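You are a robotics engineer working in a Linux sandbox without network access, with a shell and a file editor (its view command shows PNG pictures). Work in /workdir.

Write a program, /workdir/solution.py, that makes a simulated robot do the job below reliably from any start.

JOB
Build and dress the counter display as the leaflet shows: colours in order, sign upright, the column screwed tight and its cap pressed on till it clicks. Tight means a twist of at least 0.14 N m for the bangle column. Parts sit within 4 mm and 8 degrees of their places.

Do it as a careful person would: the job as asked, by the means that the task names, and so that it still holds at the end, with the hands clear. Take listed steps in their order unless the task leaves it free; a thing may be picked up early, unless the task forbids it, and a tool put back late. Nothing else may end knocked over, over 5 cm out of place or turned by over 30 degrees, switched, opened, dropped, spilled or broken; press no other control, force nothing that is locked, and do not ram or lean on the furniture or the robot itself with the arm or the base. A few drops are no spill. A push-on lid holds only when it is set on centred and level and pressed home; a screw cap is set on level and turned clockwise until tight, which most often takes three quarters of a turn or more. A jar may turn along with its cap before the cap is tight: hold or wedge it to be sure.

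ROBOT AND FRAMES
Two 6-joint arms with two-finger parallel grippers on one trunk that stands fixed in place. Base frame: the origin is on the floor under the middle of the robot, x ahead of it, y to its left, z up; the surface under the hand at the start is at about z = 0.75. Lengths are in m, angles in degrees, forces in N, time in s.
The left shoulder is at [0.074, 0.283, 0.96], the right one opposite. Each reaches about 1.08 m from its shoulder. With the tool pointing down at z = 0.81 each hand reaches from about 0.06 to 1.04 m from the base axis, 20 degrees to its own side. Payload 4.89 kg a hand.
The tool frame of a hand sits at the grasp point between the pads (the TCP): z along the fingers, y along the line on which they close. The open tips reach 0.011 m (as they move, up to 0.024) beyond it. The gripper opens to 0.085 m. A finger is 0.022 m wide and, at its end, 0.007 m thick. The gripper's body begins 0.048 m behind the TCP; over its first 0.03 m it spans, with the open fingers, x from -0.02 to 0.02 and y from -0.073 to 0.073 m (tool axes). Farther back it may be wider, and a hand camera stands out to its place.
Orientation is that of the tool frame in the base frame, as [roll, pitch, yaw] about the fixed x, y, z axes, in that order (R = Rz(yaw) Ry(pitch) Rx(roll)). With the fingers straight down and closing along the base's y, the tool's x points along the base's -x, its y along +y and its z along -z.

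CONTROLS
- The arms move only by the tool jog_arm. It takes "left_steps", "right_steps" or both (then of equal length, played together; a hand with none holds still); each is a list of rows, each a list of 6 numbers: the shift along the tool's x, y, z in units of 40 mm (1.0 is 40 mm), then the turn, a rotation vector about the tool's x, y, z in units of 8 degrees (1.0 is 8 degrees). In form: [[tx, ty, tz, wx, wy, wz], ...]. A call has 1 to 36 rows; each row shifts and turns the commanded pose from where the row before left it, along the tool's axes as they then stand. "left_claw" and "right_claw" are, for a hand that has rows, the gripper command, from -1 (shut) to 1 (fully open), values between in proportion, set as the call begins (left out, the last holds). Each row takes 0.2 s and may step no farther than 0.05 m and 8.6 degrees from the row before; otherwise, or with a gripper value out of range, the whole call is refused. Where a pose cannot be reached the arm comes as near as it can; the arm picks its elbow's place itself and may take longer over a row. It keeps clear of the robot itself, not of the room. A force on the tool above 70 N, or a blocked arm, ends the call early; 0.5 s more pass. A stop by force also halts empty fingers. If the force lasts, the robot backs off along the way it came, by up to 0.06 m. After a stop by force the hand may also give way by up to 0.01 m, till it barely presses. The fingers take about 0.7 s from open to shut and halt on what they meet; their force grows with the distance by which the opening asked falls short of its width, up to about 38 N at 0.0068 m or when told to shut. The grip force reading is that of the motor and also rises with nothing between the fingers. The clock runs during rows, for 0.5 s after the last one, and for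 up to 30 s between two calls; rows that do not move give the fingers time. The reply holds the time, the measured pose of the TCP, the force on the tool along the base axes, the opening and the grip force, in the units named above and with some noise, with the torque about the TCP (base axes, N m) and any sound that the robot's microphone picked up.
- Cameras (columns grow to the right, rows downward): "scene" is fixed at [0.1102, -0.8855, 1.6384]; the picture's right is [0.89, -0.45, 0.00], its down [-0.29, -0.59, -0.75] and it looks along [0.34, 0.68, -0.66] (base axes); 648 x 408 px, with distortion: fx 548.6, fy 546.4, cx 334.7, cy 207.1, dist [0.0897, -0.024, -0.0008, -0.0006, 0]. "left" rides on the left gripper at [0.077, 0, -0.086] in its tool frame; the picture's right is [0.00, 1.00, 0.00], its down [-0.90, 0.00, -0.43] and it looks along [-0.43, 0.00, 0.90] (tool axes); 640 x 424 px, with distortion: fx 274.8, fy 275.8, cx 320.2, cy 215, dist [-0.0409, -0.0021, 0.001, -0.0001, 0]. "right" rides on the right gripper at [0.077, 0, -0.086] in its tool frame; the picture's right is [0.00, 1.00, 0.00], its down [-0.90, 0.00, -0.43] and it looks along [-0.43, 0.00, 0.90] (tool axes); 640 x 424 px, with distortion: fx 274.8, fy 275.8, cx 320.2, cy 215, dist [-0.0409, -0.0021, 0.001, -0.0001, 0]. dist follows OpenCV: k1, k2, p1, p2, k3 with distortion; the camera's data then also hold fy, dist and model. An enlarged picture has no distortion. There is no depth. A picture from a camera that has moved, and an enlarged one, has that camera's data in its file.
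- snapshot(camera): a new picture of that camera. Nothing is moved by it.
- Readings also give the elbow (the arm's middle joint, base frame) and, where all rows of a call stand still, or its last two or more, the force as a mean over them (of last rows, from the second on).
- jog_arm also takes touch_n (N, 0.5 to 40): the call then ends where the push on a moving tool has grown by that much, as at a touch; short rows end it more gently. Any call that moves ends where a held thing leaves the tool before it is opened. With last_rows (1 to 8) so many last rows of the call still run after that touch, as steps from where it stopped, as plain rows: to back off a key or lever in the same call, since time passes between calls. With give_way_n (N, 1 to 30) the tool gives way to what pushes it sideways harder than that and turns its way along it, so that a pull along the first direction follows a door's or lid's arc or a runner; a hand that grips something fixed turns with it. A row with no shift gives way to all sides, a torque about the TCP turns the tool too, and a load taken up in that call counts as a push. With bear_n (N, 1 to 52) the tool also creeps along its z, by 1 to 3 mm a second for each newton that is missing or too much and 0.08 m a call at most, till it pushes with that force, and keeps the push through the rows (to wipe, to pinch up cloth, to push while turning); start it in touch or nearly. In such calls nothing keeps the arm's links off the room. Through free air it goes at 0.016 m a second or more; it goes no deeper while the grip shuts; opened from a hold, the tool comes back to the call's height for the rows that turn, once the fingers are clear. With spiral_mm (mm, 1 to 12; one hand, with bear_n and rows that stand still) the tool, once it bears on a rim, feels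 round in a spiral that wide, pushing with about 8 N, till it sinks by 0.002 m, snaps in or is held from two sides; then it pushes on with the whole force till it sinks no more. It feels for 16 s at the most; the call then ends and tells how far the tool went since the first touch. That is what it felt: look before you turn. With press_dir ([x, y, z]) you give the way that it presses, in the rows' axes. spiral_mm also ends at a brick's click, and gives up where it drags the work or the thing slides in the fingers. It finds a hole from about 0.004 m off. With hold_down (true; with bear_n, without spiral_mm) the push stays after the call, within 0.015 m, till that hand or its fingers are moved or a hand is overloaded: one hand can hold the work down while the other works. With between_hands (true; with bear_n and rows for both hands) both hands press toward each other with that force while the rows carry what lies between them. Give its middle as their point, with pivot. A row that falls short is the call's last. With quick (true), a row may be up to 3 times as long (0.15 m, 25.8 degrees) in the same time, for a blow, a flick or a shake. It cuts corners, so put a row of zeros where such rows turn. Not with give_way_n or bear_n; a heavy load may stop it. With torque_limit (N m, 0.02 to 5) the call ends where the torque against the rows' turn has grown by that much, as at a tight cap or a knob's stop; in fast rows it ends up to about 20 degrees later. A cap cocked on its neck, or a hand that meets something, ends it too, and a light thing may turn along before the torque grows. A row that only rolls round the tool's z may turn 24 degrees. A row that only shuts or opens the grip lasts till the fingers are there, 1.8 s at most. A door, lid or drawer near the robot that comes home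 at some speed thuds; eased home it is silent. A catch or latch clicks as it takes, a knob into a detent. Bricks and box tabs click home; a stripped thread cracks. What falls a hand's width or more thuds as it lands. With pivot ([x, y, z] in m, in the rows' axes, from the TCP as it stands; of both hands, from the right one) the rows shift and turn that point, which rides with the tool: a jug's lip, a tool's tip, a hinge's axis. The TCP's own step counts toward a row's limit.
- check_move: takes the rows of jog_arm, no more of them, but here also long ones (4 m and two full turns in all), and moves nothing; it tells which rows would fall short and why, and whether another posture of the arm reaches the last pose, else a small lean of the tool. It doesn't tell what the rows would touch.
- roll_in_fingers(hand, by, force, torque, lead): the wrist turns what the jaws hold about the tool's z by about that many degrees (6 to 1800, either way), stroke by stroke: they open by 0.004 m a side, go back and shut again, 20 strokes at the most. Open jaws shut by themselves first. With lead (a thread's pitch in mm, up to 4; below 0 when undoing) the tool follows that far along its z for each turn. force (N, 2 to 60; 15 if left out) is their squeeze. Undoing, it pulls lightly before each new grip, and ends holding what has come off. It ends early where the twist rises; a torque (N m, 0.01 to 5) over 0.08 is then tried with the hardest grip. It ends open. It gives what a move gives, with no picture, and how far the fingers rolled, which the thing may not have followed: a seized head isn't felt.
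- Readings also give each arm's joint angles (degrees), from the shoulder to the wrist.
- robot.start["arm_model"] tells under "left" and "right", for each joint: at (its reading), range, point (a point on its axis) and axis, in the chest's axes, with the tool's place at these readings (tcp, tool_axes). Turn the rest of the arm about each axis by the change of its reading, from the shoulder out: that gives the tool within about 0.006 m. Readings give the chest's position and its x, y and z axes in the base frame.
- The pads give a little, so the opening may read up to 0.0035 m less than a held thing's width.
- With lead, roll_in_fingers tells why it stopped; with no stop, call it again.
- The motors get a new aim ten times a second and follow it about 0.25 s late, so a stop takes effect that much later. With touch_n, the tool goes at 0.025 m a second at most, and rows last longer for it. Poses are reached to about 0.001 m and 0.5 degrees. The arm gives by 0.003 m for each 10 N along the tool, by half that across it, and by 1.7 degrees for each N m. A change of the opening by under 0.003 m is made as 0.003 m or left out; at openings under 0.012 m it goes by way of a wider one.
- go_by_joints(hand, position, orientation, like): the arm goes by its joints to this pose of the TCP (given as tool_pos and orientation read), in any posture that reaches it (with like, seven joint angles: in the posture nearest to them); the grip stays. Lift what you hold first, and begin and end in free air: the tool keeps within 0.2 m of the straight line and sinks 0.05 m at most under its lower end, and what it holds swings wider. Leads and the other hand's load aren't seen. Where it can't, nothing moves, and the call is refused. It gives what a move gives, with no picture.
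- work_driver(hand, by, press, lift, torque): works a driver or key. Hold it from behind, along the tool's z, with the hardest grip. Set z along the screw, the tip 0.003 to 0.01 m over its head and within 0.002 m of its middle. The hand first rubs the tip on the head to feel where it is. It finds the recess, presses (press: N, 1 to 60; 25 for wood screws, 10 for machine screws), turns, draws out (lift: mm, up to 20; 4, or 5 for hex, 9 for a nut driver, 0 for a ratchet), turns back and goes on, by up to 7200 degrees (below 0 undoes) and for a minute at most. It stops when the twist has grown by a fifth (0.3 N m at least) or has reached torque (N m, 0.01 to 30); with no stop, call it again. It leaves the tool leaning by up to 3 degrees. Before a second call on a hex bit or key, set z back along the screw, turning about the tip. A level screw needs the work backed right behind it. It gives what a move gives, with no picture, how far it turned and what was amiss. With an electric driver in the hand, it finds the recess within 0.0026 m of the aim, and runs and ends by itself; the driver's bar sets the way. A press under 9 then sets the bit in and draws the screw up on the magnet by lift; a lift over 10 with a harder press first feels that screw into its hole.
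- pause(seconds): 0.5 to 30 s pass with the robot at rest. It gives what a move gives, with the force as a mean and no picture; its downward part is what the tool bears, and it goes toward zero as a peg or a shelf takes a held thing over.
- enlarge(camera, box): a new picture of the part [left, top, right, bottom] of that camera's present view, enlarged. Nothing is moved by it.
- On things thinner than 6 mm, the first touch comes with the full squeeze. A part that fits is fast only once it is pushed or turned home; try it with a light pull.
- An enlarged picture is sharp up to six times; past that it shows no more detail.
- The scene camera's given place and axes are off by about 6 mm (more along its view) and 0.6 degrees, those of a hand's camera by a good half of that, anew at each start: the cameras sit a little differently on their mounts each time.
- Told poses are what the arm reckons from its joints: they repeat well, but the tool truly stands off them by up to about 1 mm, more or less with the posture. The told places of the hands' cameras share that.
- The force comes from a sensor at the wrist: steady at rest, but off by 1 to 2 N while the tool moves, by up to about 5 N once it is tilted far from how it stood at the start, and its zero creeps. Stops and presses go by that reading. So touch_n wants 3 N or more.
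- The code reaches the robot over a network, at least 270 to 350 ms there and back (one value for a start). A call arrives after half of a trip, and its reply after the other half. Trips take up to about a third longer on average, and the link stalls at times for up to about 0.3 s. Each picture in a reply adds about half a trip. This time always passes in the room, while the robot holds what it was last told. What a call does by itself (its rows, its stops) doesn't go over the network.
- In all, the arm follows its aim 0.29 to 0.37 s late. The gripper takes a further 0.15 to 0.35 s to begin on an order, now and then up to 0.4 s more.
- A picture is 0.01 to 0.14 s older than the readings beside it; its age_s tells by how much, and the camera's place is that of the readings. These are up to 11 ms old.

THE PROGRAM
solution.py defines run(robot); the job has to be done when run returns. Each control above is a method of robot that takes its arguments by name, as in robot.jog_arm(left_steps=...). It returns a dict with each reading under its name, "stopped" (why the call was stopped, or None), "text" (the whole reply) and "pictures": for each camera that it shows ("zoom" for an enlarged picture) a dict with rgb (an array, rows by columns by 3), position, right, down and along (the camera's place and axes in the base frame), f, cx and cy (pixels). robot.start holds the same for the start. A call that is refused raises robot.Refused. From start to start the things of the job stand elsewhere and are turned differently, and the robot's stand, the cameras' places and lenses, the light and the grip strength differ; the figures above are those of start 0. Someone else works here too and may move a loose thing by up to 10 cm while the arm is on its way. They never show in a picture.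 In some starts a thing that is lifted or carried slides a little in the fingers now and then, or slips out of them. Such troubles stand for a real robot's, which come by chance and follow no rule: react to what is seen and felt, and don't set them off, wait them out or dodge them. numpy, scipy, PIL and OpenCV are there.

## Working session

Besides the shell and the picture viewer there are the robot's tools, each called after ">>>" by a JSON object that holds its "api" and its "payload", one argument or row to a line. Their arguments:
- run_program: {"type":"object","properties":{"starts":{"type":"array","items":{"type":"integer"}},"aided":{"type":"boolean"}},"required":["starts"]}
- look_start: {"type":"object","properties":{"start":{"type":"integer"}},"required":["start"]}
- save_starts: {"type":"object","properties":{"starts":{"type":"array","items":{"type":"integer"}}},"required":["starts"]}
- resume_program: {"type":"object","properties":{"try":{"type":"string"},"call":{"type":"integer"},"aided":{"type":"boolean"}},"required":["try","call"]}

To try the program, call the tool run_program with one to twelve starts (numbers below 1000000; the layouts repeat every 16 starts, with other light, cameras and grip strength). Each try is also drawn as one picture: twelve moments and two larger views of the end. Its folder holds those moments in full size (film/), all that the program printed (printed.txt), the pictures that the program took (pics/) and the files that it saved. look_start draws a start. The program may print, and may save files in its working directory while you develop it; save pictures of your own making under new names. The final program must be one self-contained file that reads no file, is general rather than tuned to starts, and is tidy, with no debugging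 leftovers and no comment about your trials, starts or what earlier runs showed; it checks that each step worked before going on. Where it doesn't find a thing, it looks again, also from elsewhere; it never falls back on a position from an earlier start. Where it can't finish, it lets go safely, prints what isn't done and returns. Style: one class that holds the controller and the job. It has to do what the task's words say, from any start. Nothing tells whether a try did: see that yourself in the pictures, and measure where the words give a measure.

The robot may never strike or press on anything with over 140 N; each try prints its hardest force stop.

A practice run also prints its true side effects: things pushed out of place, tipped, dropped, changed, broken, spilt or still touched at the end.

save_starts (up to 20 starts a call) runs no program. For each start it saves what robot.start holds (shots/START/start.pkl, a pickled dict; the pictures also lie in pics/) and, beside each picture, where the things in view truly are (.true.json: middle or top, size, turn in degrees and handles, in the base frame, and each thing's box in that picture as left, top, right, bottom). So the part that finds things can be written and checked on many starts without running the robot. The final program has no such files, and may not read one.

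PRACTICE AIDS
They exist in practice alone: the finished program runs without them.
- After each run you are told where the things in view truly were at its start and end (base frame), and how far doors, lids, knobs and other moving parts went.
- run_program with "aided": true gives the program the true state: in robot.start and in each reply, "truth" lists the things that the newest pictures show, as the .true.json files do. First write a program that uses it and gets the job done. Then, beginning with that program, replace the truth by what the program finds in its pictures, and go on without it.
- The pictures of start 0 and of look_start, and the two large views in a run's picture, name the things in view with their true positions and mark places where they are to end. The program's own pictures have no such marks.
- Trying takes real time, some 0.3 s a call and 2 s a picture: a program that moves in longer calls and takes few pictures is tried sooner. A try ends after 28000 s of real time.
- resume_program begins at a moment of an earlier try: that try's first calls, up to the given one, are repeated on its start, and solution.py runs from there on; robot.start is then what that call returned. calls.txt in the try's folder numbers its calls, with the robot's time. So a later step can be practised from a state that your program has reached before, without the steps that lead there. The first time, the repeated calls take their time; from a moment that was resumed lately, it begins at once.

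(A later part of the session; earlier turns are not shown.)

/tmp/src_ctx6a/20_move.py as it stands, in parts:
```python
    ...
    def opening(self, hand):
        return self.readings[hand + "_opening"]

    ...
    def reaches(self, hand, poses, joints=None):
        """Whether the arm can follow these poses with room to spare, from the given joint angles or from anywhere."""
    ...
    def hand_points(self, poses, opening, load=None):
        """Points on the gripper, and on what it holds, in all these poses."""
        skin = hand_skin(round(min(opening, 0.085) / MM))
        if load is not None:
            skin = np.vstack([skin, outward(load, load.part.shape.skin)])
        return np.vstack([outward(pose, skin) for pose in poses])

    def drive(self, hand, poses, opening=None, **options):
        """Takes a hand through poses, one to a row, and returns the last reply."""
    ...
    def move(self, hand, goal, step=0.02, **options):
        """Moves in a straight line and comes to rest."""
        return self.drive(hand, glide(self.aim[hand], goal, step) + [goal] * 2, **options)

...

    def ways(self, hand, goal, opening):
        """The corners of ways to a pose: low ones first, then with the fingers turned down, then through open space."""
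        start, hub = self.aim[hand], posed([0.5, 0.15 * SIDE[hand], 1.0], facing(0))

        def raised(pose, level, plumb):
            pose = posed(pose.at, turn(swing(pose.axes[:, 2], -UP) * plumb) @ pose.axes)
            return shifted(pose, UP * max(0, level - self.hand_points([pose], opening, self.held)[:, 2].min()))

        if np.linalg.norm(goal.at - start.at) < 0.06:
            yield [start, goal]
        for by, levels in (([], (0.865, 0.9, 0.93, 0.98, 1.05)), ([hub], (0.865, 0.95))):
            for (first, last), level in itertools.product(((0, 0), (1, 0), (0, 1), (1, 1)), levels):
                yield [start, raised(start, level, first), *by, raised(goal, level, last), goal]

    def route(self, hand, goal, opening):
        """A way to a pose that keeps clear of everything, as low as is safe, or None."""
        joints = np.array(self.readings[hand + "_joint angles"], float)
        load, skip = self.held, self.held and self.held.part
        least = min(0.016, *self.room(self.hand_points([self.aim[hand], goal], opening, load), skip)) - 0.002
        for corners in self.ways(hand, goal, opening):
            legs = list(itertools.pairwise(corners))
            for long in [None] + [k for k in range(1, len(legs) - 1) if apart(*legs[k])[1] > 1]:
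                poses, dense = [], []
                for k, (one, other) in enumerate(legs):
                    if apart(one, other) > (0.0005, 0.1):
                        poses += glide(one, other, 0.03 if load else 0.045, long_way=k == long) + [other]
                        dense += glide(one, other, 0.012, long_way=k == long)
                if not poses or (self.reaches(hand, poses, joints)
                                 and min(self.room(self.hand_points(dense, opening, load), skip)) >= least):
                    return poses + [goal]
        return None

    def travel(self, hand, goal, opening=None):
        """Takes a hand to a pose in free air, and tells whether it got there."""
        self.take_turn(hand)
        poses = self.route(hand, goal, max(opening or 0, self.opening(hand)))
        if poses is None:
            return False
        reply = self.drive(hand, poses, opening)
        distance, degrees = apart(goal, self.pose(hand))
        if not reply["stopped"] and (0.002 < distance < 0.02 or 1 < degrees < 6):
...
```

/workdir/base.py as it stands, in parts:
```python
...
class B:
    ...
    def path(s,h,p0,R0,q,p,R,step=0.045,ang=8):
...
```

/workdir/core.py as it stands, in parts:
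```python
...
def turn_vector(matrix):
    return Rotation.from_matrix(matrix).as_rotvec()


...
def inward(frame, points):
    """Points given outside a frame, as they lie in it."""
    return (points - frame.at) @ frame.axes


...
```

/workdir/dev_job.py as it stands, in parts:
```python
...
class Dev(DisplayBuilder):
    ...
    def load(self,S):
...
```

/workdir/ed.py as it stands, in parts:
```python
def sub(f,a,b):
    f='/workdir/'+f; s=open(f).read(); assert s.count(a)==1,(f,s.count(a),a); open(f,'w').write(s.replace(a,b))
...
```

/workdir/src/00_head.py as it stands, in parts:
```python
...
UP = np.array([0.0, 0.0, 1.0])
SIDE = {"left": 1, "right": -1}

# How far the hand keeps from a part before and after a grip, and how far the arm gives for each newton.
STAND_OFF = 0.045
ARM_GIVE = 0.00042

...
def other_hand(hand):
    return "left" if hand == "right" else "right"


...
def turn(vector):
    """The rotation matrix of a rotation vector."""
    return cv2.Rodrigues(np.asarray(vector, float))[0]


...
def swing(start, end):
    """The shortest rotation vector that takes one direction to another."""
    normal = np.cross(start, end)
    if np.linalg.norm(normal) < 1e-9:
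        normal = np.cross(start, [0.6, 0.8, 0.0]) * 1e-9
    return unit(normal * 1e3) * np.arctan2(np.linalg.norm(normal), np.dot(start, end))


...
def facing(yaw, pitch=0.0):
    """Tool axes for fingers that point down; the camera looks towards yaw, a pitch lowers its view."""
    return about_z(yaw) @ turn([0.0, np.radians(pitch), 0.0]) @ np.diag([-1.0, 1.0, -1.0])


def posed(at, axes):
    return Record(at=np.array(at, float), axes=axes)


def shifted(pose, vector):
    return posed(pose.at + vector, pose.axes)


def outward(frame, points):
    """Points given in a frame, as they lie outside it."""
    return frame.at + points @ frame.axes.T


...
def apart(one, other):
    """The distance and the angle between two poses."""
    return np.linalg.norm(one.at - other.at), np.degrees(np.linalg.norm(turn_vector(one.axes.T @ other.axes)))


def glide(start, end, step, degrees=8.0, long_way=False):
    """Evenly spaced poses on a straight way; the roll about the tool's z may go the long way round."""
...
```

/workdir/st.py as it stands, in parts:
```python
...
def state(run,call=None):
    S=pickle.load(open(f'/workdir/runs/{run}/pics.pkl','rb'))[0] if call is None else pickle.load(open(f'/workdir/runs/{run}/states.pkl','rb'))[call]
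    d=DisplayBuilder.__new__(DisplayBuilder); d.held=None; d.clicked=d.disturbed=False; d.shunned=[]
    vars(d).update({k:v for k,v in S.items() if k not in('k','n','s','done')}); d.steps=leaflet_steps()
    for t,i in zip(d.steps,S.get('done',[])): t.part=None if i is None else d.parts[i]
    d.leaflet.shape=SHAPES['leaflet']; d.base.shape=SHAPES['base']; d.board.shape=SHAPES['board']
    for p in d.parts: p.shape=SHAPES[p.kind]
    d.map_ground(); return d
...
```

```bash
cd /workdir; cat src/70_handle.py
```

```text
    # ------------------------------------------------------------------ keeping track of the parts

    def settle(self, part):
        """Tidies a fitted pose: a part's sides are laid level, and what lies almost flat is taken as flat."""
        axis = part.axes[:, 0 if part.kind == "sign" and abs(part.axes[2, 0]) > 0.7 else 2]
        axis = axis * (np.sign(axis[2]) if part.kind in ("ring", "bangle", "sign") else 1)
        tilt = angle(axis, UP)
        if part.shape.turned:
            part.axes = about_z(np.degrees(np.arctan2(axis[1], axis[0]))) @ turn([0.0, np.radians(tilt), 0.0])
        elif part.kind == "holder" and 45 < tilt < 135:
            spin = (np.degrees(np.arctan2(part.axes[2, 1], part.axes[2, 0])) + 45) % 90 - 45
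            part.axes = part.axes @ about_z(spin * (abs(spin) < 15))
        if tilt < 6:
            axes = turn(swing(axis, UP)) @ part.axes
            height = self.resting_height(part.shape, part.at[None], axes)[0]
            if abs(height - part.at[2]) < 0.0015:
                part.at, part.axes = np.r_[part.at[:2], height], axes

    def seats(self, part):
        """The poses near a part in which the display, the rack or the stand would hold it."""
        seats = [compose(self.base, step.place) for step in self.steps if (step.kind, step.colour) == (part.kind, part.colour)]
        if part.kind == "holder" or part.kind in POSTS:
            seats += [compose(self.board, posed(hole + UP * (part.shape.size[2] / 2 - 0.012), np.eye(3))) for hole in RACK_HOLES]
        if part.kind == "sign":
            seats.append(compose(self.board, posed(SIGN_STAND + UP * part.shape.size[2] / 2, np.eye(3))))
            seats = [shifted(seat, seat.axes[:, 1] * np.clip(inward(seat, part.at)[1], -0.05, 0.05)) for seat in seats]
        return [seat for seat in seats if np.linalg.norm(seat.at - part.at) < 0.02]

    def best_fit(self, part, views):
        """The pose near a part that explains the views best; a seat, or the part's way up so far, wins a close call."""
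        kind, colour = part.kind, part.colour
        fits = [(1.0, self.fit(kind, colour, part, views))]
        spins, slides = (0, 90) if kind == "holder" else (0,), (0, -4, 4, -8, 8) if kind == "sign" else (0,)
        trust = (0.0005, 0.005 if kind == "sign" else 0.0005, 0.0002, 0.002, 0.002, 0.002)
        for seat, spin, slide in itertools.product(self.seats(part), spins, slides):
            guess = compose(seat, posed([0, slide * MM, 0], about_z(spin)))
            fits.append((1.2 - spin / 3000, self.fit(kind, colour, guess, views, trust=trust)))
        if max(weight * fit.score for weight, fit in fits) < SURE:
            fits += [(0.97, fit) for other in set(family(kind)) for fit in self.fit_near(other, colour, part.at, views)]
            fits += [(0.97, self.fit(kind, colour, compose(part, posed(UP * rise, turn([tip, 0, 0]))), views))
                     for rise in (0, 0.006, 0.012) for tip in (-0.15, 0, 0.15)]
            if kind == "sign":
                fits += [(0.97, self.fit(kind, colour, compose(fit, posed(np.zeros(3), about_z(tip))), views, reach=0.008))
                         for _, fit in sorted(fits, key=lambda item: -item[1].score)[:2] for tip in (-7, 0, 7)]
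        _, best = max(fits, key=lambda item: item[0] * item[1].score)
        if kind not in ("ring", "bangle", "sign") and best.axes[2, 2] < 0.9:
            others = itertools.product(set(family(kind)), (0, np.pi), (0, 90) if kind == "holder" else (0,))
            fits += [(0.97, self.fit(other, colour, posed(best.at, best.axes @ turn([0, flip, 0]) @ about_z(spin)), views))
                     for other, flip, spin in others]
        self.note("fits", [round(float(weight * fit.score), 2) for weight, fit in fits])  #D
        return max(fits, key=lambda item: item[0] * item[1].score)[1]

    def inspect(self, part):
        """Looks closely at a part, in doubt from more sides, and updates its pose and kind; tells whether it is there."""
        for _ in range(3):
            views = self.close_views(part)
            best = self.best_fit(part, views)
            if POSSIBLE / 2 < best.score < LIKELY:
                views += self.close_views(part, 45)
                best = self.best_fit(part, views)
            self.note("inspect", part, best, views)  #D
            seated = any(np.linalg.norm(seat.at - best.at) < 0.002 for seat in self.seats(best))
            if best.score < (POSSIBLE if seated else LIKELY):
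                break
            moved = np.linalg.norm(best.at - part.at)
            vars(part).update(vars(best))
            if part.kind == "sign" and not self.reads_upright(part, views):
                part.axes = part.axes @ turn([np.pi, 0, 0])
            self.settle(part)
            if moved < 0.012:
                return True
        return False

    def look_for(self, kind, colour, views, lifts=(0,)):
        """Adds the likeliest part of a family that a closer look bears out; tells whether there was one."""
        for part in self.identify((family(kind) * 2)[:5], colour, views, lifts):
            self.parts.append(part)
            if self.inspect(part):
                return True
            self.parts.pop()
        return False

    def take_stock(self, views):
        """Finds all the parts that are still loose."""
        self.parts, self.disturbed = [part for part in self.parts if part.placed], False
        for kinds, colour in STOCK:
            missing = [step.kind for step in self.steps if step.kind in kinds and step.colour == colour and not step.part]
            self.parts += self.identify(missing, colour, views)

    def locate(self, kind, colour, near):
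        """A loose part, freshly measured. One that has gone is sought nearby, then on the display, then all over the bench."""
        if self.disturbed:
            self.take_stock(self.survey(SIDE))
        searches = [lambda: self.look_for(kind, colour, self.views_round(near), np.arange(9) * 0.01),
                    lambda: self.look_for(kind, colour, self.survey(SIDE, 25)),
                    lambda: self.look_for(kind, colour, self.survey(SIDE, -20), np.arange(9) * 0.01)]
        tried = []
        while True:
            loose = [part for part in self.parts if part.kind in family(kind) and part.colour == colour
                     and not part.placed and not any(part is other for other in tried)]
            if loose:
                part = min(loose, key=lambda part: (part.kind != kind, np.linalg.norm(part.at - near)))
                if self.inspect(part):
                    tried.append(part)
                else:
                    self.parts = [other for other in self.parts if other is not part]
                    if self.look_for(kind, colour, self.views_round(part.at)):
                        tried.append(self.parts[-1])
            elif not searches:
                raise RuntimeError(f"the {colour} {kind} is not to be found")
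            elif searches.pop(0)():
                tried.append(self.parts[-1])
            if tried and tried[-1].kind == kind:
                return tried[-1]

    def check_base(self):
        """Looks whether the base has shifted, and if so carries its pose, and all that is fitted to it, along."""
        view = self.look_from(self.active, self.base.at, [(0.3, 8, yaw) for yaw in (0, 30, -30)] + [(0.36, 20, 0)])
        if view is None:
            return
        view.screens = [part for part in self.parts if part.at[2] > BASE_TOP]
        fits = [self.refine(self.base.shape, self.base.at, self.base.axes, [view], reach, (0.02, 0.02, 1e-5, 1e-4, 1e-4, 0.2))
                for reach in (0.003, 0.012, 0.03)]
        scores = [self.agreement(fit.shape, fit.at, fit.axes, [view]) for fit in fits]
        fit = fits[np.argmax(scores)]
        distance, degrees = apart(fit, self.base)
        self.note("base", np.round(scores, 2), np.round((fit.at - self.base.at) / MM, 2), round(degrees, 2))  #D
        if max(scores) > LIKELY and (distance > 0.001 or degrees > 0.4):
            change = compose(fit, inverse(self.base))
            for thing in [self.base] + [part for part in self.parts if part.placed]:
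                vars(thing).update(vars(compose(change, thing)))
            self.map_ground()

    def hole_offset(self, view):
        """How far the holes that a picture shows lie from where they are expected."""
        found, pixels = self.hole_pixels(view, self.base, 0.003)
        for part in self.parts:
            found &= part.shape.distance(inward(part, outward(self.base, HOLES))) > 0.006
        offsets = self.on_level(view, pixels[found], self.base.at[2]) - outward(self.base, HOLES[found])
        self.note("holes", np.flatnonzero(found), np.round(offsets[:, :2] / MM, 2).tolist())  #D
        return np.median([*offsets, np.zeros(3)], 0)

    def measure_held(self, hand):
        """Finds how the part sits in the fingers, where it can shift and tip but stays in their plane.

        The pose in which it was gripped is favoured, and poses with which it did not go in are doubted.
        """
        tool, held, part = self.pose(hand), self.held, self.held.part
        vars(part).update(vars(compose(tool, held)))
        views = [self.look(hand, part)]
        guesses = [(1.45, held.gripped, (0.001, 0.001, 2e-5, 1e-3, 1e-3, 1e-3))]
        for x, z, tip in ((0, 0, 0), (5, 0, 0), (-5, 0, 0), (0, 5, 0), (0, 10, 0), (0, 0, 0.2), (0, 0, -0.2)) * (part.kind != "sign"):
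            guess = posed(held.gripped.at + np.array([x, 0, z]) * MM, turn([0, tip, 0]) @ held.gripped.axes)
            guesses.append((1.0, guess, (0.005, 0.001, 0.005, 1e-3, 0.2, 1e-3)))
        fits = []
        for weight, guess, trust in guesses:
            fit = self.fit(part.kind, part.colour, compose(tool, guess), views, trust=trust, frame=tool.axes)
            seen = compose(inverse(tool), fit)
            seen = posed(seen.at * [1, 0, 1], turn(turn_vector(seen.axes @ guess.axes.T) * [0, 1, 0]) @ guess.axes)
            doubts = sum(distance < 0.002 and degrees < 3 for distance, degrees in (apart(seen, tried) for tried in held.tried))
            fits.append((weight * fit.score * 0.75**doubts, seen))
        _, seen = max(fits, key=lambda item: item[0])
        fit = self.fit(part.kind, part.colour, compose(tool, seen), views, trust=[1e-5] * 6)  #D
        self.note("held", part, fit, views, np.round((seen.at - held.gripped.at) / MM, 2), round(apart(seen, held.gripped)[1], 1), np.round([f[0] for f in fits], 2))  #D
        vars(held).update(vars(seen))
        held.tried.append(seen)

    # ------------------------------------------------------------------ taking and setting down

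    def feel(self, hand, goal, force=6):
        """Moves slowly to a pose, or to where the hand meets something; returns how far it is short of it."""
        self.move(hand, goal, 0.002, touch_n=force)
        return np.linalg.norm(goal.at - self.pose(hand).at)

    def holding(self, hand):
        width = self.held.width
        return max(width - 0.0045, width / 2) < self.opening(hand) < width + 0.0025

    def let_go(self, hand, opening):
        """Opens the fingers and draws the hand back."""
        self.set_fingers(hand, opening)
        self.held = None
        self.move(hand, backed(self.aim[hand], STAND_OFF), 0.008)

    def grasp(self, part, plan):
        """Shuts the fingers on a part, and tells whether they hold it."""
        hand, tool, opening = plan.hand, plan.pick.tool, plan.pick.opening
        if not self.travel(hand, backed(tool, STAND_OFF), opening):
            self.note("no way")  #D
            return False
        view = self.look(hand, part)
        fit = self.fit(part.kind, part.colour, part, [view], trust=(0.001, 0.001, 2e-5, 1e-3, 1e-3, 1e-3))
        self.note("last", part, fit, [view])  #D
        if fit.score < 0.25:
            return False
        tool = shifted(tool, fit.at - part.at)
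        part.at = fit.at
        reply = self.drive(hand, glide(self.aim[hand], backed(tool, 0.012), 0.005), touch_n=6)
        if reply["stopped"] or self.feel(hand, tool) > 0.003:
            self.note("blocked")  #D
            self.move(hand, backed(tool, STAND_OFF), 0.008)
            self.disturbed = True
            return False
        self.set_fingers(hand, max(0, plan.grip.width - 0.01))
        grip = compose(inverse(self.pose(hand)), compose(tool, plan.grip))
        grip.at[1] = 0
        self.held = Record(**vars(grip), width=plan.grip.width, part=part, gripped=grip, tried=[])
        if not self.holding(hand):
            self.note("missed")  #D
            self.let_go(hand, opening)
        return self.held is not None

    def pick(self, part, plan):
        """Grips a part and lifts it, and tells whether it got so far; a pose that fails is shunned from then on."""
        hand = plan.hand
        if self.grasp(part, plan):
            gripped = self.aim[hand]
            if self.feel(hand, shifted(gripped, UP * 0.03), 10) < 0.005 or not self.holding(hand):
                return True
            self.note("stuck")  #D
            self.feel(hand, gripped)
            self.let_go(hand, plan.pick.opening)
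        self.shunned.append(plan.pick.tool)
        return False

    def hand_over(self, edges, step):
        """Turns the sign, held by its edges, for the other hand to take by its faces; returns that hand's plan, or None."""
        giver, taker, held, sign = edges.hand, other_hand(edges.hand), self.held, self.held.part
        if self.holding(giver) and self.travel(giver, edges.offer) and self.holding(giver):
            vars(sign).update(vars(compose(self.pose(giver), held)))
            self.held, self.active = None, taker
            plan = self.plan_home(sign, step, [taker])
            self.note("handover", giver, plan and round(plan.cost, 1))  #D
            if plan and self.grasp(sign, plan):
                held = self.held
                self.let_go(giver, edges.pick.opening)
                self.park(giver)
                self.held = held
                return plan
            self.take_turn(giver)
            self.held = held
        self.note("put back")  #D
        if self.holding(giver) and self.travel(giver, shifted(edges.pick.tool, UP * 0.02)):
            self.feel(giver, edges.pick.tool)
        self.let_go(giver, edges.pick.opening)
        self.disturbed = True
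        return None

    def drag(self, part):
        """Presses lightly on a part that cannot be gripped where it lies, and draws it into the open."""
        shift, hand = self.way_out(part), nearer_hand(part.at)
        if shift is None:
            raise RuntimeError(f"the {part.colour} {part.kind} cannot be gripped where it lies")
        spot = part.at + unit(shift) * 0.026 * (part.kind == "bangle")
        plumb = spot + UP * np.arange(-0.03, 0.06, 0.001)[:, None]
        at = plumb[part.shape.distance(inward(part, plumb)) < 0.008][-1] + UP * (tip_reach(0) - 0.008)
        tools = [posed(at, facing(yaw)) for yaw in sorted(range(-120, 121, 30), key=abs)]
        tool = max(tools, key=lambda tool: self.clearance(part, [tool, shifted(tool, shift / 2), shifted(tool, shift)], 0))
        self.note("drag", np.round(shift / MM), np.round(inward(self.base, at) / MM))  #D
        if self.travel(hand, shifted(tool, UP * 0.035), 0):
            self.feel(hand, shifted(tool, -UP * 0.012), 4)
            end = shifted(self.aim[hand], shift + 0.004 * unit(shift))
            self.bear(hand, glide(self.aim[hand], end, 0.002) + [end] * 2, 5)
            self.move(hand, shifted(self.aim[hand], UP * 0.035), 0.008)
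            part.at = part.at + shift

    def deliver(self, plan, step):
        """Sets the part in the hand where the plan wants it; if it will not go in, on a free spot of the mat."""
        hand, part = plan.hand, self.held.part
        for attempt in range(6):
            if attempt == 3:
                plan = self.plan_relief(hand, step) or plan
            if not self.holding(hand) or self.lower(plan, attempt):
                break
            self.note("again")  #D
            self.shunned.append(plan.put.tool)
            self.move(hand, shifted(self.aim[hand], UP * 0.015), 0.005)
        vars(part).update(vars(compose(self.pose(hand), self.held)))
        lost = not self.holding(hand)
        self.let_go(hand, plan.put.opening)
        if plan.final or lost:
            self.check_base()
        if lost:
            self.note("lost")  #D
            self.disturbed = True

    def lower(self, plan, attempt):
        """Carries the part over its place and lets it down by feel; tells whether it went in."""
        hand, how, place = plan.hand, HANDLING[self.held.part.kind], compose(plan.put.tool, plan.grip)
        entry = plan.final * (how.entry - plan.put.drop)
        if not (self.travel(hand, shifted(compose(place, inverse(self.held)), UP * (entry + 0.012))) and self.holding(hand)):
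            return False
        if plan.final:
            place = shifted(place, self.hole_offset(self.look(hand)))
        self.measure_held(hand)
        tool = compose(place, inverse(self.held))

        def height():
            return self.pose(hand).at[2] - tool.at[2]

        def entered():
            return not plan.final or height() < entry - max(how.bite - 0.005 * attempt, 0.002)

        clear = entry + 0.004
        for hop in HOPS:
            self.move(hand, shifted(tool, hop + UP * clear), 0.004, touch_n=10)
            self.feel(hand, shifted(tool, hop - UP * 0.003), 5)
            clear = max(clear, height() + 0.002)
            self.note("seat", np.round((self.pose(hand).at - tool.at) / MM, 1))  #D
            if entered() or not self.holding(hand):
                break
        if attempt and not entered() and self.holding(hand):
            self.bear(hand, [self.aim[hand]] * 3, 12, spiral_mm=3)
            self.note("spiral", np.round((self.pose(hand).at - tool.at) / MM, 1))  #D
        elif plan.final and entered() and not plan.put.drop:
            self.feel(hand, shifted(self.aim[hand], -UP * entry), 12)
            self.note("push", np.round((self.pose(hand).at - tool.at) / MM, 1))  #D
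        return entered()

    # ------------------------------------------------------------------ fastening

    def free_yaws(self, part, at, opening):
        """The widest range of yaws, falling, in which a hand at a point over a part touches nothing."""
        yaws = np.arange(130, -131, -5)
        runs, _ = ndimage.label([self.clearance(part, [posed(at, facing(yaw))], opening) > 0.006 for yaw in yaws])
        if not runs.any():
            raise RuntimeError(f"there is no room for the hand at the {part.kind}")
        return yaws[runs == np.bincount(runs)[1:].argmax() + 1]

    def screw(self, part):
        """Turns the column clockwise, in strokes that keep the hand off the sign; tells whether it came tight."""
        hand, at = nearer_hand(part.at), np.r_[part.at[:2], BASE_TOP + 0.052]
        wide, narrow = HANDLING["column"].width + np.array([0.01, -0.01])
        first, last = self.free_yaws(part, at, wide)[:28][[0, -1]]
        start, end = posed(at, facing(first)), posed(at, facing(last))
        if not self.travel(hand, backed(start, STAND_OFF), wide) or self.feel(hand, start) > 0.003:
            return False
        twist = 0
        for _ in range(24):
            slack = self.readings[hand + "_moment"][2]
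            self.set_fingers(hand, narrow)
            if self.bear(hand, glide(self.aim[hand], end, 0.01, 4), 5, torque_limit=0.12)["stopped"]:
                for _ in range(12):
                    self.move(hand, posed(self.aim[hand].at, self.aim[hand].axes @ about_z(2)))
                    twist = self.readings[hand + "_moment"][2] - slack
                    if twist >= TIGHT:
                        break
            self.set_fingers(hand, wide)
            self.note("twist", round(twist, 2), np.round((self.pose(hand).at - at) / MM, 1))  #D
            if twist >= TIGHT:
                break
            self.move(hand, posed(at, self.aim[hand].axes), 0.005)
            self.move(hand, start)
        self.move(hand, backed(self.aim[hand], STAND_OFF), 0.008)
        return twist >= TIGHT

    def press(self, part):
        """Presses on the middle of the cap with the shut fingers, harder each time; tells whether it clicked."""
        hand, at = nearer_hand(part.at), outward(self.base, STUD + UP * (0.081 + tip_reach(0)))
        top = posed(at, facing(min(self.free_yaws(part, at, 0), key=abs)))
        if not self.travel(hand, shifted(top, UP * 0.03), 0):
            return False
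        self.feel(hand, shifted(top, -UP * 0.008), 5)
        self.note("cap touch", np.round((self.pose(hand).at - top.at) / MM, 1))  #D
        for force in (40, 52):
            if not self.clicked:
                self.bear(hand, [self.aim[hand]] * 10, force)
                self.note("cap", force, self.clicked, np.round((self.pose(hand).at - top.at) / MM, 1))  #D
        self.move(hand, shifted(top, UP * 0.03), 0.008)
        return self.clicked
```

```bash
cd /workdir; cat src/80_job.py; cat build.py; ls; cat dev_job.py 2>/dev/null || ls src
```

```text
    # ------------------------------------------------------------------ the job

    def sits(self, part, step):
        """Whether a part is in the place of a step; one that is still to be fastened may stand a little proud."""
        seen = compose(inverse(compose(self.base, step.place)), part)
        square = part.shape.turned or abs(seen.axes[0, 0]) > np.cos(np.radians(6))
        proud = np.clip(seen.at[2], 0, 0.006 * step.to_fasten)
        self.note("off", np.round(seen.at / MM, 1), round(angle(seen.axes[:, 2], UP), 1))  #D
        slack = 0.0025 if part.kind == "sign" else 0.0032
        return np.linalg.norm(seen.at - UP * proud) < slack and angle(seen.axes[:, 2], UP) < 7 and square

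    def carry(self, part, step):
        """Takes a part to its place, or to where it can be gripped better."""
        plan = self.plan_home(part, step) or self.plan_aside(part, step)
        self.note("plan", plan and (plan.hand, plan.final, plan.grip.lean, float(round(plan.grip.cost, 1)), float(round(plan.cost, 1)), round(plan.pick.room / MM), round(plan.put.room / MM), float(plan.put.drop)))  #D
        if plan:
            if self.pick(part, plan):
                self.deliver(plan, step)
        elif part.kind == "sign" and (edges := self.plan_edges(part)):
            if self.pick(part, edges) and (plan := self.hand_over(edges, step)):
                self.deliver(plan, step)
        else:
            self.drag(part)

    def install(self, step):
        """Brings a part to its place on the display, fastens it if it has to be, and sees that it is there."""
        fasten = {"column": self.screw, "cap": self.press}.get(step.kind)
        self.clicked, self.shunned, balked = False, [], False
        for _ in range(12):
            part = self.locate(step.kind, step.colour, outward(self.base, step.place.at))
            if balked or not self.sits(part, step):
                if fasten and not step.to_fasten:
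                    raise RuntimeError(f"the {step.kind} is fast, but not in its place")
                self.carry(part, step)
                balked = False
            elif step.to_fasten:
                step.to_fasten = balked = not fasten(part)
                self.check_base()
            else:
                vars(part).update(vars(compose(self.base, step.place)), placed=True)
                step.part = part
                return
        raise RuntimeError(f"the {step.colour} {step.kind} does not go into its place")

    def review(self):
        """Looks once more at the parts that sit on top of the others, and puts right any that has been disturbed."""
        for step in self.steps:
            if step.kind in ("sign", "ring"):
                step.part.placed, step.part = False, None
                self.install(step)

    def stand_clear(self):
        """Sets down whatever a hand still holds, and takes both hands away from the display."""
        if self.held:
            self.feel(self.active, shifted(self.aim[self.active], -UP * (self.aim[self.active].at[2] - TABLE_TOP)))
            self.let_go(self.active, self.opening(self.active) + 0.015)
        for hand in sorted(SIDE, key=lambda hand: hand != self.active):
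            self.park(hand)

    def build(self):
        """Does the whole job."""
        self.take_stock(self.calibrate() + self.survey(("right", "left")))
        for step in self.steps:
            self.install(step)
        self.review()

    def run(self):
        """Builds the display, stands clear whatever has happened, and says how far it got."""
        for stage in (self.build, self.stand_clear):
            try:
                stage()
            except Exception as trouble:
                print(f"Stopped: {trouble}")
        undone = [f"{step.colour} {step.kind}" for step in self.steps if not step.part]
        print("Not done: " + ", ".join(undone) if undone else "The display is built and dressed.")


def run(robot):
    DisplayBuilder(robot).run()
# python3 build.py [dev [NAME=expr ...] [from=runs/xxx:call]]   (no dev: final file, lines ending in #D stripped)
import glob,sys,pickle,base64,zlib
s=''.join(open(f).read() for f in sorted(glob.glob('/workdir/src/*.py')))
open('/workdir/core.py','w').write(s+'\nDisplayBuilder.note=lambda *a:None\n')
if len(sys.argv)>1:
    s+='\n'+open('/workdir/'+sys.argv[1]+'.py').read()
    s+='\n'+open('/workdir/hooks.py').read()
    S=pickle.load(open('/workdir/states.pkl','rb'))
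    for a in sys.argv[2:]:
        if a.startswith('from='):
            f,c=a[5:].split(':'); S={'resume':dict(pickle.load(open(f'/workdir/runs/{f}/pics.pkl','rb'))[0],k=int(c[3:])) if c.startswith('end') else pickle.load(open(f'/workdir/runs/{f}/states.pkl','rb'))[int(c)]}; print('resume at call',S['resume']['n'])
        elif a=='fresh': S={}
        else: s+='\n'+a+'\n'
    s+='\nSTATES=%r\n'%base64.b64encode(zlib.compress(pickle.dumps(S)))
else:
    s='\n'.join(l for l in s.split('\n') if not l.endswith('#D'))
    assert 'self.note' not in s
compile(s,'solution.py','exec')
open('/workdir/solution.py','w').write(s)
base.py
build.py
cal.pkl
cal0.py
cl.sh
core.py
dev_job.py
dev_probe.py
dev_survey.py
ed.py
ev.sh
hooks.py
meas.py
mkcache.py
mkstate.py
mont.py
off.py
pics
pv.py
runs
shots
show.py
solution.py
src
st.py
start0
states.pkl
t_cal.py
t_cal2.py
t_col.py
t_fitshape.py
t_h.py
t_id.py
t_leaf.py
t_ortho.py
t_plan.py
t_print.py
t_r.py
t_re.py
t_s.py
t_seed.py
t_shape.py
t_shape2.py
t_shape3.py
t_v.py
t_wb.py
t_x.py
tr.sh
v
import pickle,time,base64,zlib,traceback,re
np.set_printoptions(precision=2,suppress=True,linewidth=200)
ONLY=None; VERBOSE=True; HOOK=None; CHAOS=None
NAMES={'holder':'sign holder','sign':'display sign','ring':'resin ring','bangle':'small resin bangle'}
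class Spy:
    def __init__(s,r,n=0): s.r=r; s.start=r.start; s.Refused=r.Refused; s.n=n; s.last=dict(r.start); s.truth=[]; s.sign_was=None; s.lines=[]
    def __getattr__(s,k):
        def f(**a):
            s.n+=1; rep=getattr(s.r,k)(**a); s.last.update({x:y for x,y in rep.items() if x!='pictures'})
            extra=[l for l in rep['text'].split('\n') if not re.match(r'(time_s|left_|right_|left joints|right joints|stopped in|chest|truth|It is|Picture|\s*$)',l)] if not rep.get('pictures') or k=='jog_arm' else []
            h='left' if 'left_steps' in a or a.get('hand')=='left' else 'right'
            opt={x:(np.round(y,2).tolist()) for x,y in a.items() if not x.endswith('steps') and x not in('camera','hand','box')}
            if k not in('snapshot','enlarge'):
                s.lines.append(f"#{s.n} {k} {h} {len(a.get(h+'_steps',[]))} {opt} p={rep.get(h+'_tool_pos')} F={rep.get(h+'_force')} M={rep.get(h+'_moment')} w={rep.get(h+'_opening')} g={rep.get(h+'_gripper_force')} {(rep.get('stopped') or '')[:110]} {extra}")
            if rep.get('pictures'):
                s.truth=rep.get('truth') or []
                for t in s.truth:
                    if t['name']=='display sign':
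                        c=(t['centre'],t.get('tilt'),t.get('yaw'))
                        if c!=getattr(s,'sign_was',None) and (t['centre'][2]<0.885): s.lines.append(f"   >> truth sign {c} at {s.n}")
                        s.sign_was=c
            return rep
        return f
def strip(x):
    return x and Record(**{k:v for k,v in vars(x).items() if k!='shape'})
class Dev(DisplayBuilder):
    pics=[]
    def say(self,*w):
        line=' '.join(map(str,w)); self.robot.lines.append('   >> '+line)
        if VERBOSE: print(self.robot.n,line)
    def note(self,tag,*w):
        if w and hasattr(w[0],'kind'):
            part,fit,views=w[:3]
            T=[t for t in self.robot.truth if np.linalg.norm(np.array(t.get('centre',[9,9,9]))-fit.at)<0.012]
            t=min(T,key=lambda t:np.linalg.norm(t['centre']-fit.at),default=None)
            self.say(tag,fit.kind,fit.colour,f's{fit.score:.2f} tilt{angle(fit.axes[:,2],UP):.1f}','' if tag=='held' else f'moved{(fit.at-part.at)*1e3}',t and f"err{(fit.at-t['centre'])*1e3} t{t.get('tilt')}",*w[3:])
            for k,v in enumerate(views):
                i=np.ascontiguousarray(v.rgb[...,::-1]).astype(np.uint8)
                self.pics.append((self.robot.n,tag,strip(fit),strip(compose(self.pose(v.hand),self.held)) if tag=='held' else strip(part),v.hand,cv2.imencode('.png',i)[1],v.lens,v.told,v.opening,t,[strip(p) for p in self.parts if p is not part]))
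        else: self.say(tag,*w)
    doom=False
    def lower(self,plan,attempt):
        self.armed=self.doom and plan.final; return super().lower(plan,attempt)
    armed=False
    def drive(self,hand,poses,opening=None,**o):
        if self.armed and self.held:
            self.armed=self.doom=False; k=int(self.rng.integers(2,len(poses))); w=self.held.width
            super().drive(hand,poses[:k]); self.say('CHAOS drop',k,len(poses),np.round(inward(self.base,compose(self.pose(hand),self.held).at)*1e3))
            super().drive(hand,(poses[k:]+[poses[-1]]*3)[:3],w+0.008)
            return super().drive(hand,[self.aim[hand]]*3,max(0,w-0.01))
        return super().drive(hand,poses,opening,**o)
    def dump(self,k):
        return dict(k=k,n=self.robot.n,to_fasten=[t.to_fasten for t in self.steps],done=[next((i for i,p in enumerate(self.parts) if p is t.part),None) for t in self.steps],mount=self.mount,offset=self.offset,white=self.white,base=strip(self.base),board=strip(self.board),leaflet=strip(self.leaflet),parts=[strip(p) for p in self.parts],aim=dict(self.aim),active=self.active,arms=self.arms,frames=self.frames,chest=self.chest,readings={k:v for k,v in self.readings.items() if k not in('pictures','truth','arm_model')})
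    def load(self,S):
        vars(self).update({k:v for k,v in S.items() if k not in('k','n','s','done','to_fasten')})
        self.steps=leaflet_steps()
        for t,i in zip(self.steps,S.get('done',[])): t.part=None if i is None else self.parts[i]
        for t,f in zip(self.steps,S.get('to_fasten',[not t.part and t.to_fasten for t in self.steps])): t.to_fasten=f
        self.leaflet.shape=SHAPES['leaflet']; self.base.shape=SHAPES['base']; self.board.shape=SHAPES['board']
        for p in self.parts: p.shape=SHAPES[p.kind]
        self.map_ground()
        if 'aim' not in S:
            self.aim={h:self.pose(h) for h in SIDE}
            for p in self.parts: self.settle(p)
def run(robot):
    SS=pickle.loads(zlib.decompress(base64.b64decode(STATES))); out={}; t0=time.process_time()
    if 'resume' in SS:
        S=SS['resume']; r=Spy(robot,S['n']); d=Dev.__new__(Dev); d.robot=r; d.held=None; d.clicked=d.disturbed=False; d.shunned=[]; d.load(S)
    else:
        r=Spy(robot); d=Dev(r); S=SS.get(tuple(robot.start['left_tool_pos'])+tuple(robot.start['right_tool_pos']),{})
        if S: d.load(S)
    d.rng=np.random.default_rng(int(robot.start['pictures']['scene']['f']*1000) if 'scene' in robot.start.get('pictures',{}) else 1)
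    try:
        if not S: d.take_stock(d.calibrate()+d.survey(('right','left'))); d.say('stock',len(d.parts),[(p.colour,p.kind,round(p.score,2)) for p in d.parts if p.score<0.5])
        for k,step in enumerate(d.steps):
            if k<S.get('k',0) or (ONLY is not None and k not in ONLY): continue
            out[r.n]=d.dump(k); d.say('==== step',k,step.kind,step.colour,'call',r.n); d.doom=bool(CHAOS) and d.rng.random()<CHAOS.get(step.kind.split()[-1],0)
            try: d.install(step)
            except RuntimeError as e:
                d.say('FAIL',e); out[-k]=d.dump(k); print('FAIL',k,e)
                if not CHAOS or step.kind not in('sign','cap','ring') or d.held: raise
        out[r.n]=d.dump(k+1 if not ONLY else max(ONLY)+1)
        if HOOK: globals()[HOOK](d,r)
        elif ONLY is None and all(t.part for t in d.steps): d.say('==== step 19 review - call',r.n); d.review(); d.stand_clear(); print('DONE')
    except Exception: d.say('FAIL',traceback.format_exc()[-600:]); VERBOSE or print(traceback.format_exc()[-200:])
    finally:
        print('calls',r.n,'cpu',round(time.process_time()-t0),'time',r.last.get('time_s'))
        pickle.dump(out,open('states.pkl','wb')); pickle.dump((d.dump(0),d.pics),open('pics.pkl','wb')); open('trace.txt','w').write('\n'.join(r.lines))
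```

```bash
cd /workdir; cat cl.sh tr.sh ev.sh st.py hooks.py | head -150; ./cl.sh 027_start16 740 753 260
```

```text
#!/bin/bash
# cl.sh run from to : calls and notes
awk -v a=$2 -v b=$3 '/^#/{n=substr($1,2)+0} n>=a&&n<=b' /workdir/runs/$1/trace.txt | sed -E "s/\[\"(left|right) joints allow[^\"]*\"(, )?/[/; s/ jog_arm / /; s/np.float64//g; s/the commanded pose[^[]*//; s/the force on the tool changed by as much as was asked/TOUCH/; s/stopped in //; s/\((left|right) hand\)//; s/ +\[\]//; s/'//g; s/, /,/g; s/ None//; s/ \{\}//; s/(left|right)_claw: /c/; s/press_dir: \[[^]]*\]//" | cut -c1-${4:-200}
#!/bin/bash
# tr.sh run [pattern]: notes of a run
grep '>>' /workdir/runs/$1/trace.txt | sed 's/   >> //; s/ None//; s/  */ /g' | grep -E "${2:-.}" | cut -c1-${3:-170}
#!/bin/bash
# ev.sh NNN : events of all starts of a run
for d in /workdir/runs/$1_start*; do r=$(basename $d); [ -f $d/trace.txt ] || continue; echo "--- $r left-tool:$(grep -c 'left the tool' $d/trace.txt) $(grep -o 'heard: [a-z ]*' $d/trace.txt | sort | uniq -c | tr -s ' \n' ' ')"
/workdir/tr.sh $r . 300 | awk '/====/{if(n>3||p>2||i>3)print h": seats "n" plans "p" inspects "i; h=$3" "$4" "$5" @"$NF;n=0;p=0;i=0;next} /^seat/{n++} /^plan/{p++} /^inspect/{i++} /^(CHAOS|drag|handover|put back|lost|again|blocked|missed|stuck|no way|spiral|FAIL|cap 52)/{print h": "substr($0,1,60)} /^inspect.* s0\.[0-4]/{print h": "substr($0,1,110)} /^stock/&&$2!=19{print "stock",$2} END{if(n>3||p>2||i>7)print h": seats "n" plans "p" inspects "i}'; done
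from off import *
import sys
def state(run,call=None):
    S=pickle.load(open(f'/workdir/runs/{run}/pics.pkl','rb'))[0] if call is None else pickle.load(open(f'/workdir/runs/{run}/states.pkl','rb'))[call]
    d=DisplayBuilder.__new__(DisplayBuilder); d.held=None; d.clicked=d.disturbed=False; d.shunned=[]
    vars(d).update({k:v for k,v in S.items() if k not in('k','n','s','done')}); d.steps=leaflet_steps()
    for t,i in zip(d.steps,S.get('done',[])): t.part=None if i is None else d.parts[i]
    d.leaflet.shape=SHAPES['leaflet']; d.base.shape=SHAPES['base']; d.board.shape=SHAPES['board']
    for p in d.parts: p.shape=SHAPES[p.kind]
    d.map_ground(); return d
def show(d,kind=None):
    for p in d.parts:
        if not p.placed and (kind is None or kind in p.kind): print(p.kind,p.colour,np.round(inward(d.base,p.at)*1e3),np.round(p.axes[:,2],2),np.round(p.axes[:,0],2),round(getattr(p,'score',0),2))
def tsign(d,r,hand,tag=''):
    rep=r.snapshot(camera=hand); t=[t for t in rep['truth'] if t['name']=='display sign']
    print(tag,t and (t[0]['centre'],t[0]['tilt'],t[0]['yaw']),d.readings[hand+'_tool_pos'],d.readings[hand+'_force'])
def probe_drag(d,r):
    hand='right'; part=[p for p in d.parts if p.kind=='sign'][0]; d.inspect(part)
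    tool=posed(part.at+UP*0.031,facing(0))
    d.travel(hand,shifted(tool,UP*0.03),0); tsign(d,r,hand,'before')
    d.feel(hand,shifted(tool,-UP*0.012),4); tsign(d,r,hand,'touch')
    for k in range(7):
        a=d.aim[hand]; g=shifted(a,[0.005,0,0])
        rep=d.drive(hand,glide(a,g,0.002)+[g]*2,bear_n=4); tsign(d,r,hand,f'drag{k} {rep["stopped"]}')
    d.move(hand,shifted(d.aim[hand],UP*0.035),0.008); tsign(d,r,hand,'after')
def tpose(d,r,hand):
    rep=r.snapshot(camera=hand); t=[t for t in rep['truth'] if t['name']=='display sign'][0]; return np.array(t['centre']),t['tilt'],t['yaw']
def probe_drag2(d,r):
    hand='right'
    def go(shift,force,pace,chunks,yaw=0):
        c,ti,ya=tpose(d,r,hand); tool=posed(c+UP*0.031,facing(yaw))
        d.travel(hand,shifted(tool,UP*0.03),0); d.feel(hand,shifted(tool,-UP*0.015),4); F=[]
        for k in range(chunks):
            a=d.aim[hand]; g=shifted(a,np.array(shift)/chunks*MM)
            rep=d.drive(hand,glide(a,g,pace*MM)+[g]*2,bear_n=force); F.append(rep[hand+'_force'][2])
        d.move(hand,shifted(d.aim[hand],UP*0.035),0.008); c2,t2,y2=tpose(d,r,hand)
        print(shift,force,pace,chunks,yaw,'tilt',ti,'->',t2,'yaw',ya,'->',y2,'moved',np.round((c2-c)*1e3),F); return c2
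    for v in ((4,2,1,0),(4,1,1,0),(7,2,1,0),(4,2,4,0),(4,2,1,90),(7,1,1,90)):
        c=go([34,9,0],*v)
        if abs(c[0]-0.541)>0.012: print('stop'); 
        go(list(np.round((np.array([0.507,-0.041,0])-c)*[1e3,1e3,0])),5,2,6)
#740 right 9 {c1.0} p=[0.5868,-0.0143,0.8797] F=[-0.4,0.7,-0.6] M=[-0.05,-0.04,-0.03] w=0.0851 g=0.0
#742 right 13 {c1.0} p=[0.5861,0.0157,0.8794] F=[-0.3,0.3,-0.2] M=[-0.02,-0.03,-0.01] w=0.0851 g=0.0
   >> fits [0.65,0.73]
   >> inspect short post white s0.61 tilt0.0 moved[ 0.19  0.02 -2.49] err[-0.22  0.47 -0.23] t0
   >> off [0.2 0.3 0.3] 0.0
   >> ==== step 11 medium post white call 743
#744 right 16 {c1.0} p=[0.7544,0.1057,0.879] F=[-0.6,0.6,0.5] M=[-0.06,-0.06,-0.01] w=0.0851 g=0.0
#746 right 8 {c1.0} p=[0.7541,0.1092,0.8791] F=[0.0,0.5,-0.3] M=[-0.03,0.02,-0.01] w=0.0851 g=0.1
   >> fits [0.78]
   >> inspect medium post white s0.78 tilt0.4 moved[ 0.3  -0.1   0.33] err[0.34 0.63 0.33] t0
   >> off [154.2 -26.3  -7.7] 0.0
   >> plan (left,True,0,0.0,0.6,7,9,0.0)
#748 right 20 {c1.0} p=[0.3504,-0.3591,1.0998] F=[-0.2,1.2,-0.6] M=[-0.15,0.01,-0.03] w=0.0851 g=0.1
#749 left 21 {c-0.04} p=[0.759,0.1065,0.849] F=[-0.1,0.8,4.2] M=[-0.01,-0.05,0.01] w=0.0416 g=0.4
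   >> truth sign ([0.81,0.079,0.838],66,89.0) at 750
   >> last medium post white s0.62 tilt0.0 moved[-0.35 -0.15  0.  ] err[-0.01  0.48  0.  ] t0
#751 left 7 {touch_n: 6} p=[0.7575,0.1057,0.8156] F=[-2.1,0.3,1.7] M=[0.0,-0.05,0.05] w=0.0413 g=0.0
#752 left 9 {touch_n: 6} p=[0.7564,0.1059,0.8081] F=[-3.5,-0.4,1.6] M=[0.04,-0.03,0.02] w=0.0409 g=0.0 row 7 : TOUCH;
   >> blocked
#753 left 7 p=[0.7597,0.1069,0.8476] F=[-0.3,0.4,-0.1] M=[-0.04,0.01,-0.02] w=0.0413 g=0.0
```

```bash
cd /workdir; export OMP_NUM_THREADS=1 OPENBLAS_NUM_THREADS=1; python3 build.py >/dev/null; grep -n "truth sign" runs/027_start16/trace.txt | tail -8; cat > t_r2.py <<'E'
from st import *
d=state('027_start16',743)
print('base',d.base.at, np.degrees(turn_vector(d.base.axes)))
for p in d.parts: print(p.kind,p.colour,p.placed,np.round(inward(d.base,p.at)*1e3))
print(d.aim['left'].at,d.aim['right'].at)
E
python3 t_r2.py; grep -n "^#74[4-9]" runs/027_start16/trace.txt | cut -c1-400; grep -E "^74[4-9]|^ *74[4-9]" runs/027_start16/calls.txt | cut -c1-300
```

```text
124:   >> truth sign ([0.557, 0.058, 0.777], 64, -90.0) at 137
165:   >> truth sign ([0.59, 0.067, 0.783], 90, -89.0) at 193
182:   >> truth sign ([0.585, 0.067, 0.783], 90, -90.0) at 206
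199:   >> truth sign ([0.58, 0.067, 0.783], 90, -88.0) at 219
217:   >> truth sign ([0.575, 0.068, 0.783], 90, -88.0) at 233
252:   >> truth sign ([0.69, 0.089, 0.876], 0, 90.0) at 262
757:   >> truth sign ([0.81, 0.079, 0.838], 66, 89.0) at 750
765:   >> truth sign ([0.811, 0.076, 0.761], 107, 95.0) at 756
base [0.6444 0.0514 0.7817] [-0.      0.0001  0.2642]
holder gold True [ 45. 115.  36.]
holder gold True [ 45. -41.  36.]
sign wine True [45. 37. 95.]
column white True [   5. -107.   34.]
bangle teal True [   5. -107.    7.]
bangle yellow True [   5. -107.   21.]
bangle pink True [   5. -107.   35.]
bangle black True [   5. -107.   49.]
short post white True [-40. 125.  14.]
cap gold True [   5. -107.   69.]
ring red False [ 51. 388. -26.]
ring orange False [-127.  138.  -15.]
ring green False [ -9. 379. -21.]
ring blue False [-229.  152.  -27.]
ring purple False [134. 361. -27.]
tall post white False [-116.  289.   20.]
short post white True [-40. -51.  14.]
medium post white False [142. 171. -16.]
medium post white False [114.  55.  13.]
[0.3515 0.3612 1.1005] [0.5867 0.0154 0.8806]
749:#744 jog_arm right 16 {'right_claw': 1.0} p=[0.7544, 0.1057, 0.879] F=[-0.6, 0.6, 0.5] M=[-0.06, -0.06, -0.01] w=0.0851 g=0.0  []
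750:#746 jog_arm right 8 {'right_claw': 1.0} p=[0.7541, 0.1092, 0.8791] F=[0.0, 0.5, -0.3] M=[-0.03, 0.02, -0.01] w=0.0851 g=0.1  []
755:#748 jog_arm right 20 {'right_claw': 1.0} p=[0.3504, -0.3591, 1.0998] F=[-0.2, 1.2, -0.6] M=[-0.15, 0.01, -0.03] w=0.0851 g=0.1  []
756:#749 jog_arm left 21 {'left_claw': -0.04} p=[0.759, 0.1065, 0.849] F=[-0.1, 0.8, 4.2] M=[-0.01, -0.05, 0.01] w=0.0416 g=0.4  []
744 1968.1 s jog_arm
745 1968.5 s enlarge
746 1971.3 s jog_arm
747 1971.7 s enlarge
748 1977.5 s jog_arm
749 1982.8 s jog_arm
```

```bash
cd /workdir; export OMP_NUM_THREADS=1 OPENBLAS_NUM_THREADS=1; cp -r src /tmp/src_ctx7a; cat ed.py; cat > /tmp/e1.py <<'E'
import sys; sys.path.insert(0,'/workdir')
from ed import *
f='src/20_move.py'
s=open(f).read()
i=s.index('    def ways(self')
s=s[:i]+'''    def ways(self, hand, goal, opening):
        """The corners of ways to a pose: low ones first, then with the fingers turned down, then through open space."""
        start, hub = self.aim[hand], posed([0.5, 0.15 * SIDE[hand], 1.0], facing(0))

        def raised(pose, level, plumb):
            pose = posed(pose.at, turn(swing(pose.axes[:, 2], -UP) * plumb) @ pose.axes)
            return shifted(pose, UP * max(0, level - self.hand_points([pose], opening, self.held)[:, 2].min()))

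        distance, degrees = apart(start, goal)
        if distance < 0.06 and degrees < 20:
            yield [start, start, goal]
        for by, levels in (([], (0.865, 0.9, 0.93, 0.98, 1.05)), ([hub], (0.865, 0.95))):
            for (first, last), level in itertools.product(((0, 0), (1, 0), (0, 1), (1, 1)), levels):
                yield [start, raised(start, level, first), *by, raised(goal, level, last), goal]

    def route(self, hand, goal, opening):
        """The legs of a way to a pose that keeps clear of everything, as low as is safe, or None.

        Only the first and the last leg may come as close to things as the two ends do.
        The fingers take the new opening after the first.
        """
        joints, now = np.array(self.readings[hand + "_joint angles"], float), self.opening(hand)

        def room(poses, width):
            return min(CLEAR, *self.room(self.hand_points(poses, width, self.held), self.held and self.held.part))

        leaving, arriving = room([self.aim[hand]], now), room([goal], opening)
        for corners in self.ways(hand, goal, opening) if arriving > 0.001 else ():
            pairs = list(itertools.pairwise(corners))
            needs = [leaving, *[CLEAR] * (len(pairs) - 2), arriving if len(pairs) > 2 else min(leaving, arriving)]
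            for long in [None] + [k for k in range(1, len(pairs) - 1) if apart(*pairs[k])[1] > 1]:
                legs = []
                for k, ((one, other), need) in enumerate(zip(pairs, needs)):
                    if room([one] + glide(one, other, 0.012, long_way=k == long), opening if k else now) < need - 0.002:
                        break
                    leg = glide(one, other, 0.03 if self.held else 0.045, long_way=k == long) + [other]
                    legs.append(leg if apart(one, other) > (0.0005, 0.1) else [])
                else:
                    if self.reaches(hand, sum(legs, []) + [goal], joints):
                        return legs
        return None

    def fly(self, hand, goal, opening=None):
        """Takes a hand to a pose in free air, with a new opening if one is given, and tells whether it got there."""
        change = opening is not None and abs(opening - self.opening(hand)) > 0.002
        legs = self.route(hand, goal, opening if change else self.opening(hand))
        if legs is None or change and legs[0] and self.drive(hand, legs[0])["stopped"]:
            return False
        if change:
            legs[0] = [self.aim[hand]] * 4
        reply = self.drive(hand, sum(legs, []) + [goal], opening)
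        distance, degrees = apart(goal, self.pose(hand))
        if not reply["stopped"] and (0.002 < distance < 0.02 or 1 < degrees < 6):
            reply = self.move(hand, goal)
        distance, degrees = apart(goal, self.pose(hand))
        return not reply["stopped"] and distance < 0.004 and degrees < 2

    def travel(self, hand, goal, opening=None):
        """Flies a hand to a pose, once the other one is out of the way."""
        self.take_turn(hand)
        return self.fly(hand, goal, opening)

    def take_turn(self, hand):
        """Parks the other arm before this one begins to work."""
        if self.active != hand:
            self.park(other_hand(hand))
            self.active = hand

    def park(self, hand):
        """Takes an empty hand to its own side, high over the bench."""
        if not any(self.fly(hand, posed([x, 0.36 * SIDE[hand], 1.1], facing(0)), 0.085) for x in (0.35, 0.4)):
            raise RuntimeError(f"the {hand} arm cannot get out of the way")
'''
s=s.replace("skin = np.vstack([skin, outward(load, load.part.shape.skin)])","skin = np.vstack([skin, outward(load, load.part.shape.skin), outward(load, load.part.shape.core)])")
open(f,'w').write(s)
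sub('src/00_head.py','''# How far the hand keeps from a part before and after a grip, and how far the arm gives for each newton.
STAND_OFF = 0.045
''','''# How far the hand keeps from a part before and after a grip, and from everything while it travels.
STAND_OFF = 0.045
CLEAR = 0.016

# How far the arm gives for each newton.
''')
E
python3 /tmp/e1.py; python3 build.py; cat t_r.py | head -40
```

```text
def sub(f,a,b):
    f='/workdir/'+f; s=open(f).read(); assert s.count(a)==1,(f,s.count(a),a); open(f,'w').write(s.replace(a,b))
def method(f,name,new):
    import re
    f='/workdir/'+f; s=open(f).read(); i=s.index(f'    def {name}(')
    m=re.search(r'\n\n    (def |@|# ---)|\n\n\n|\n*\Z',s[i:]); open(f,'w').write(s[:i]+new.strip('\n')+s[i+m.start():])
from st import *
d=state('023_start29'); hand='right'
t=time.time(); P=d.route(hand,posed([0.35,0.36*SIDE[hand],1.1],facing(0)),0.085); print(P and len(P),time.time()-t)
for p in P[:12]: print(p.at,angle(p.axes[:,2],-UP))
```

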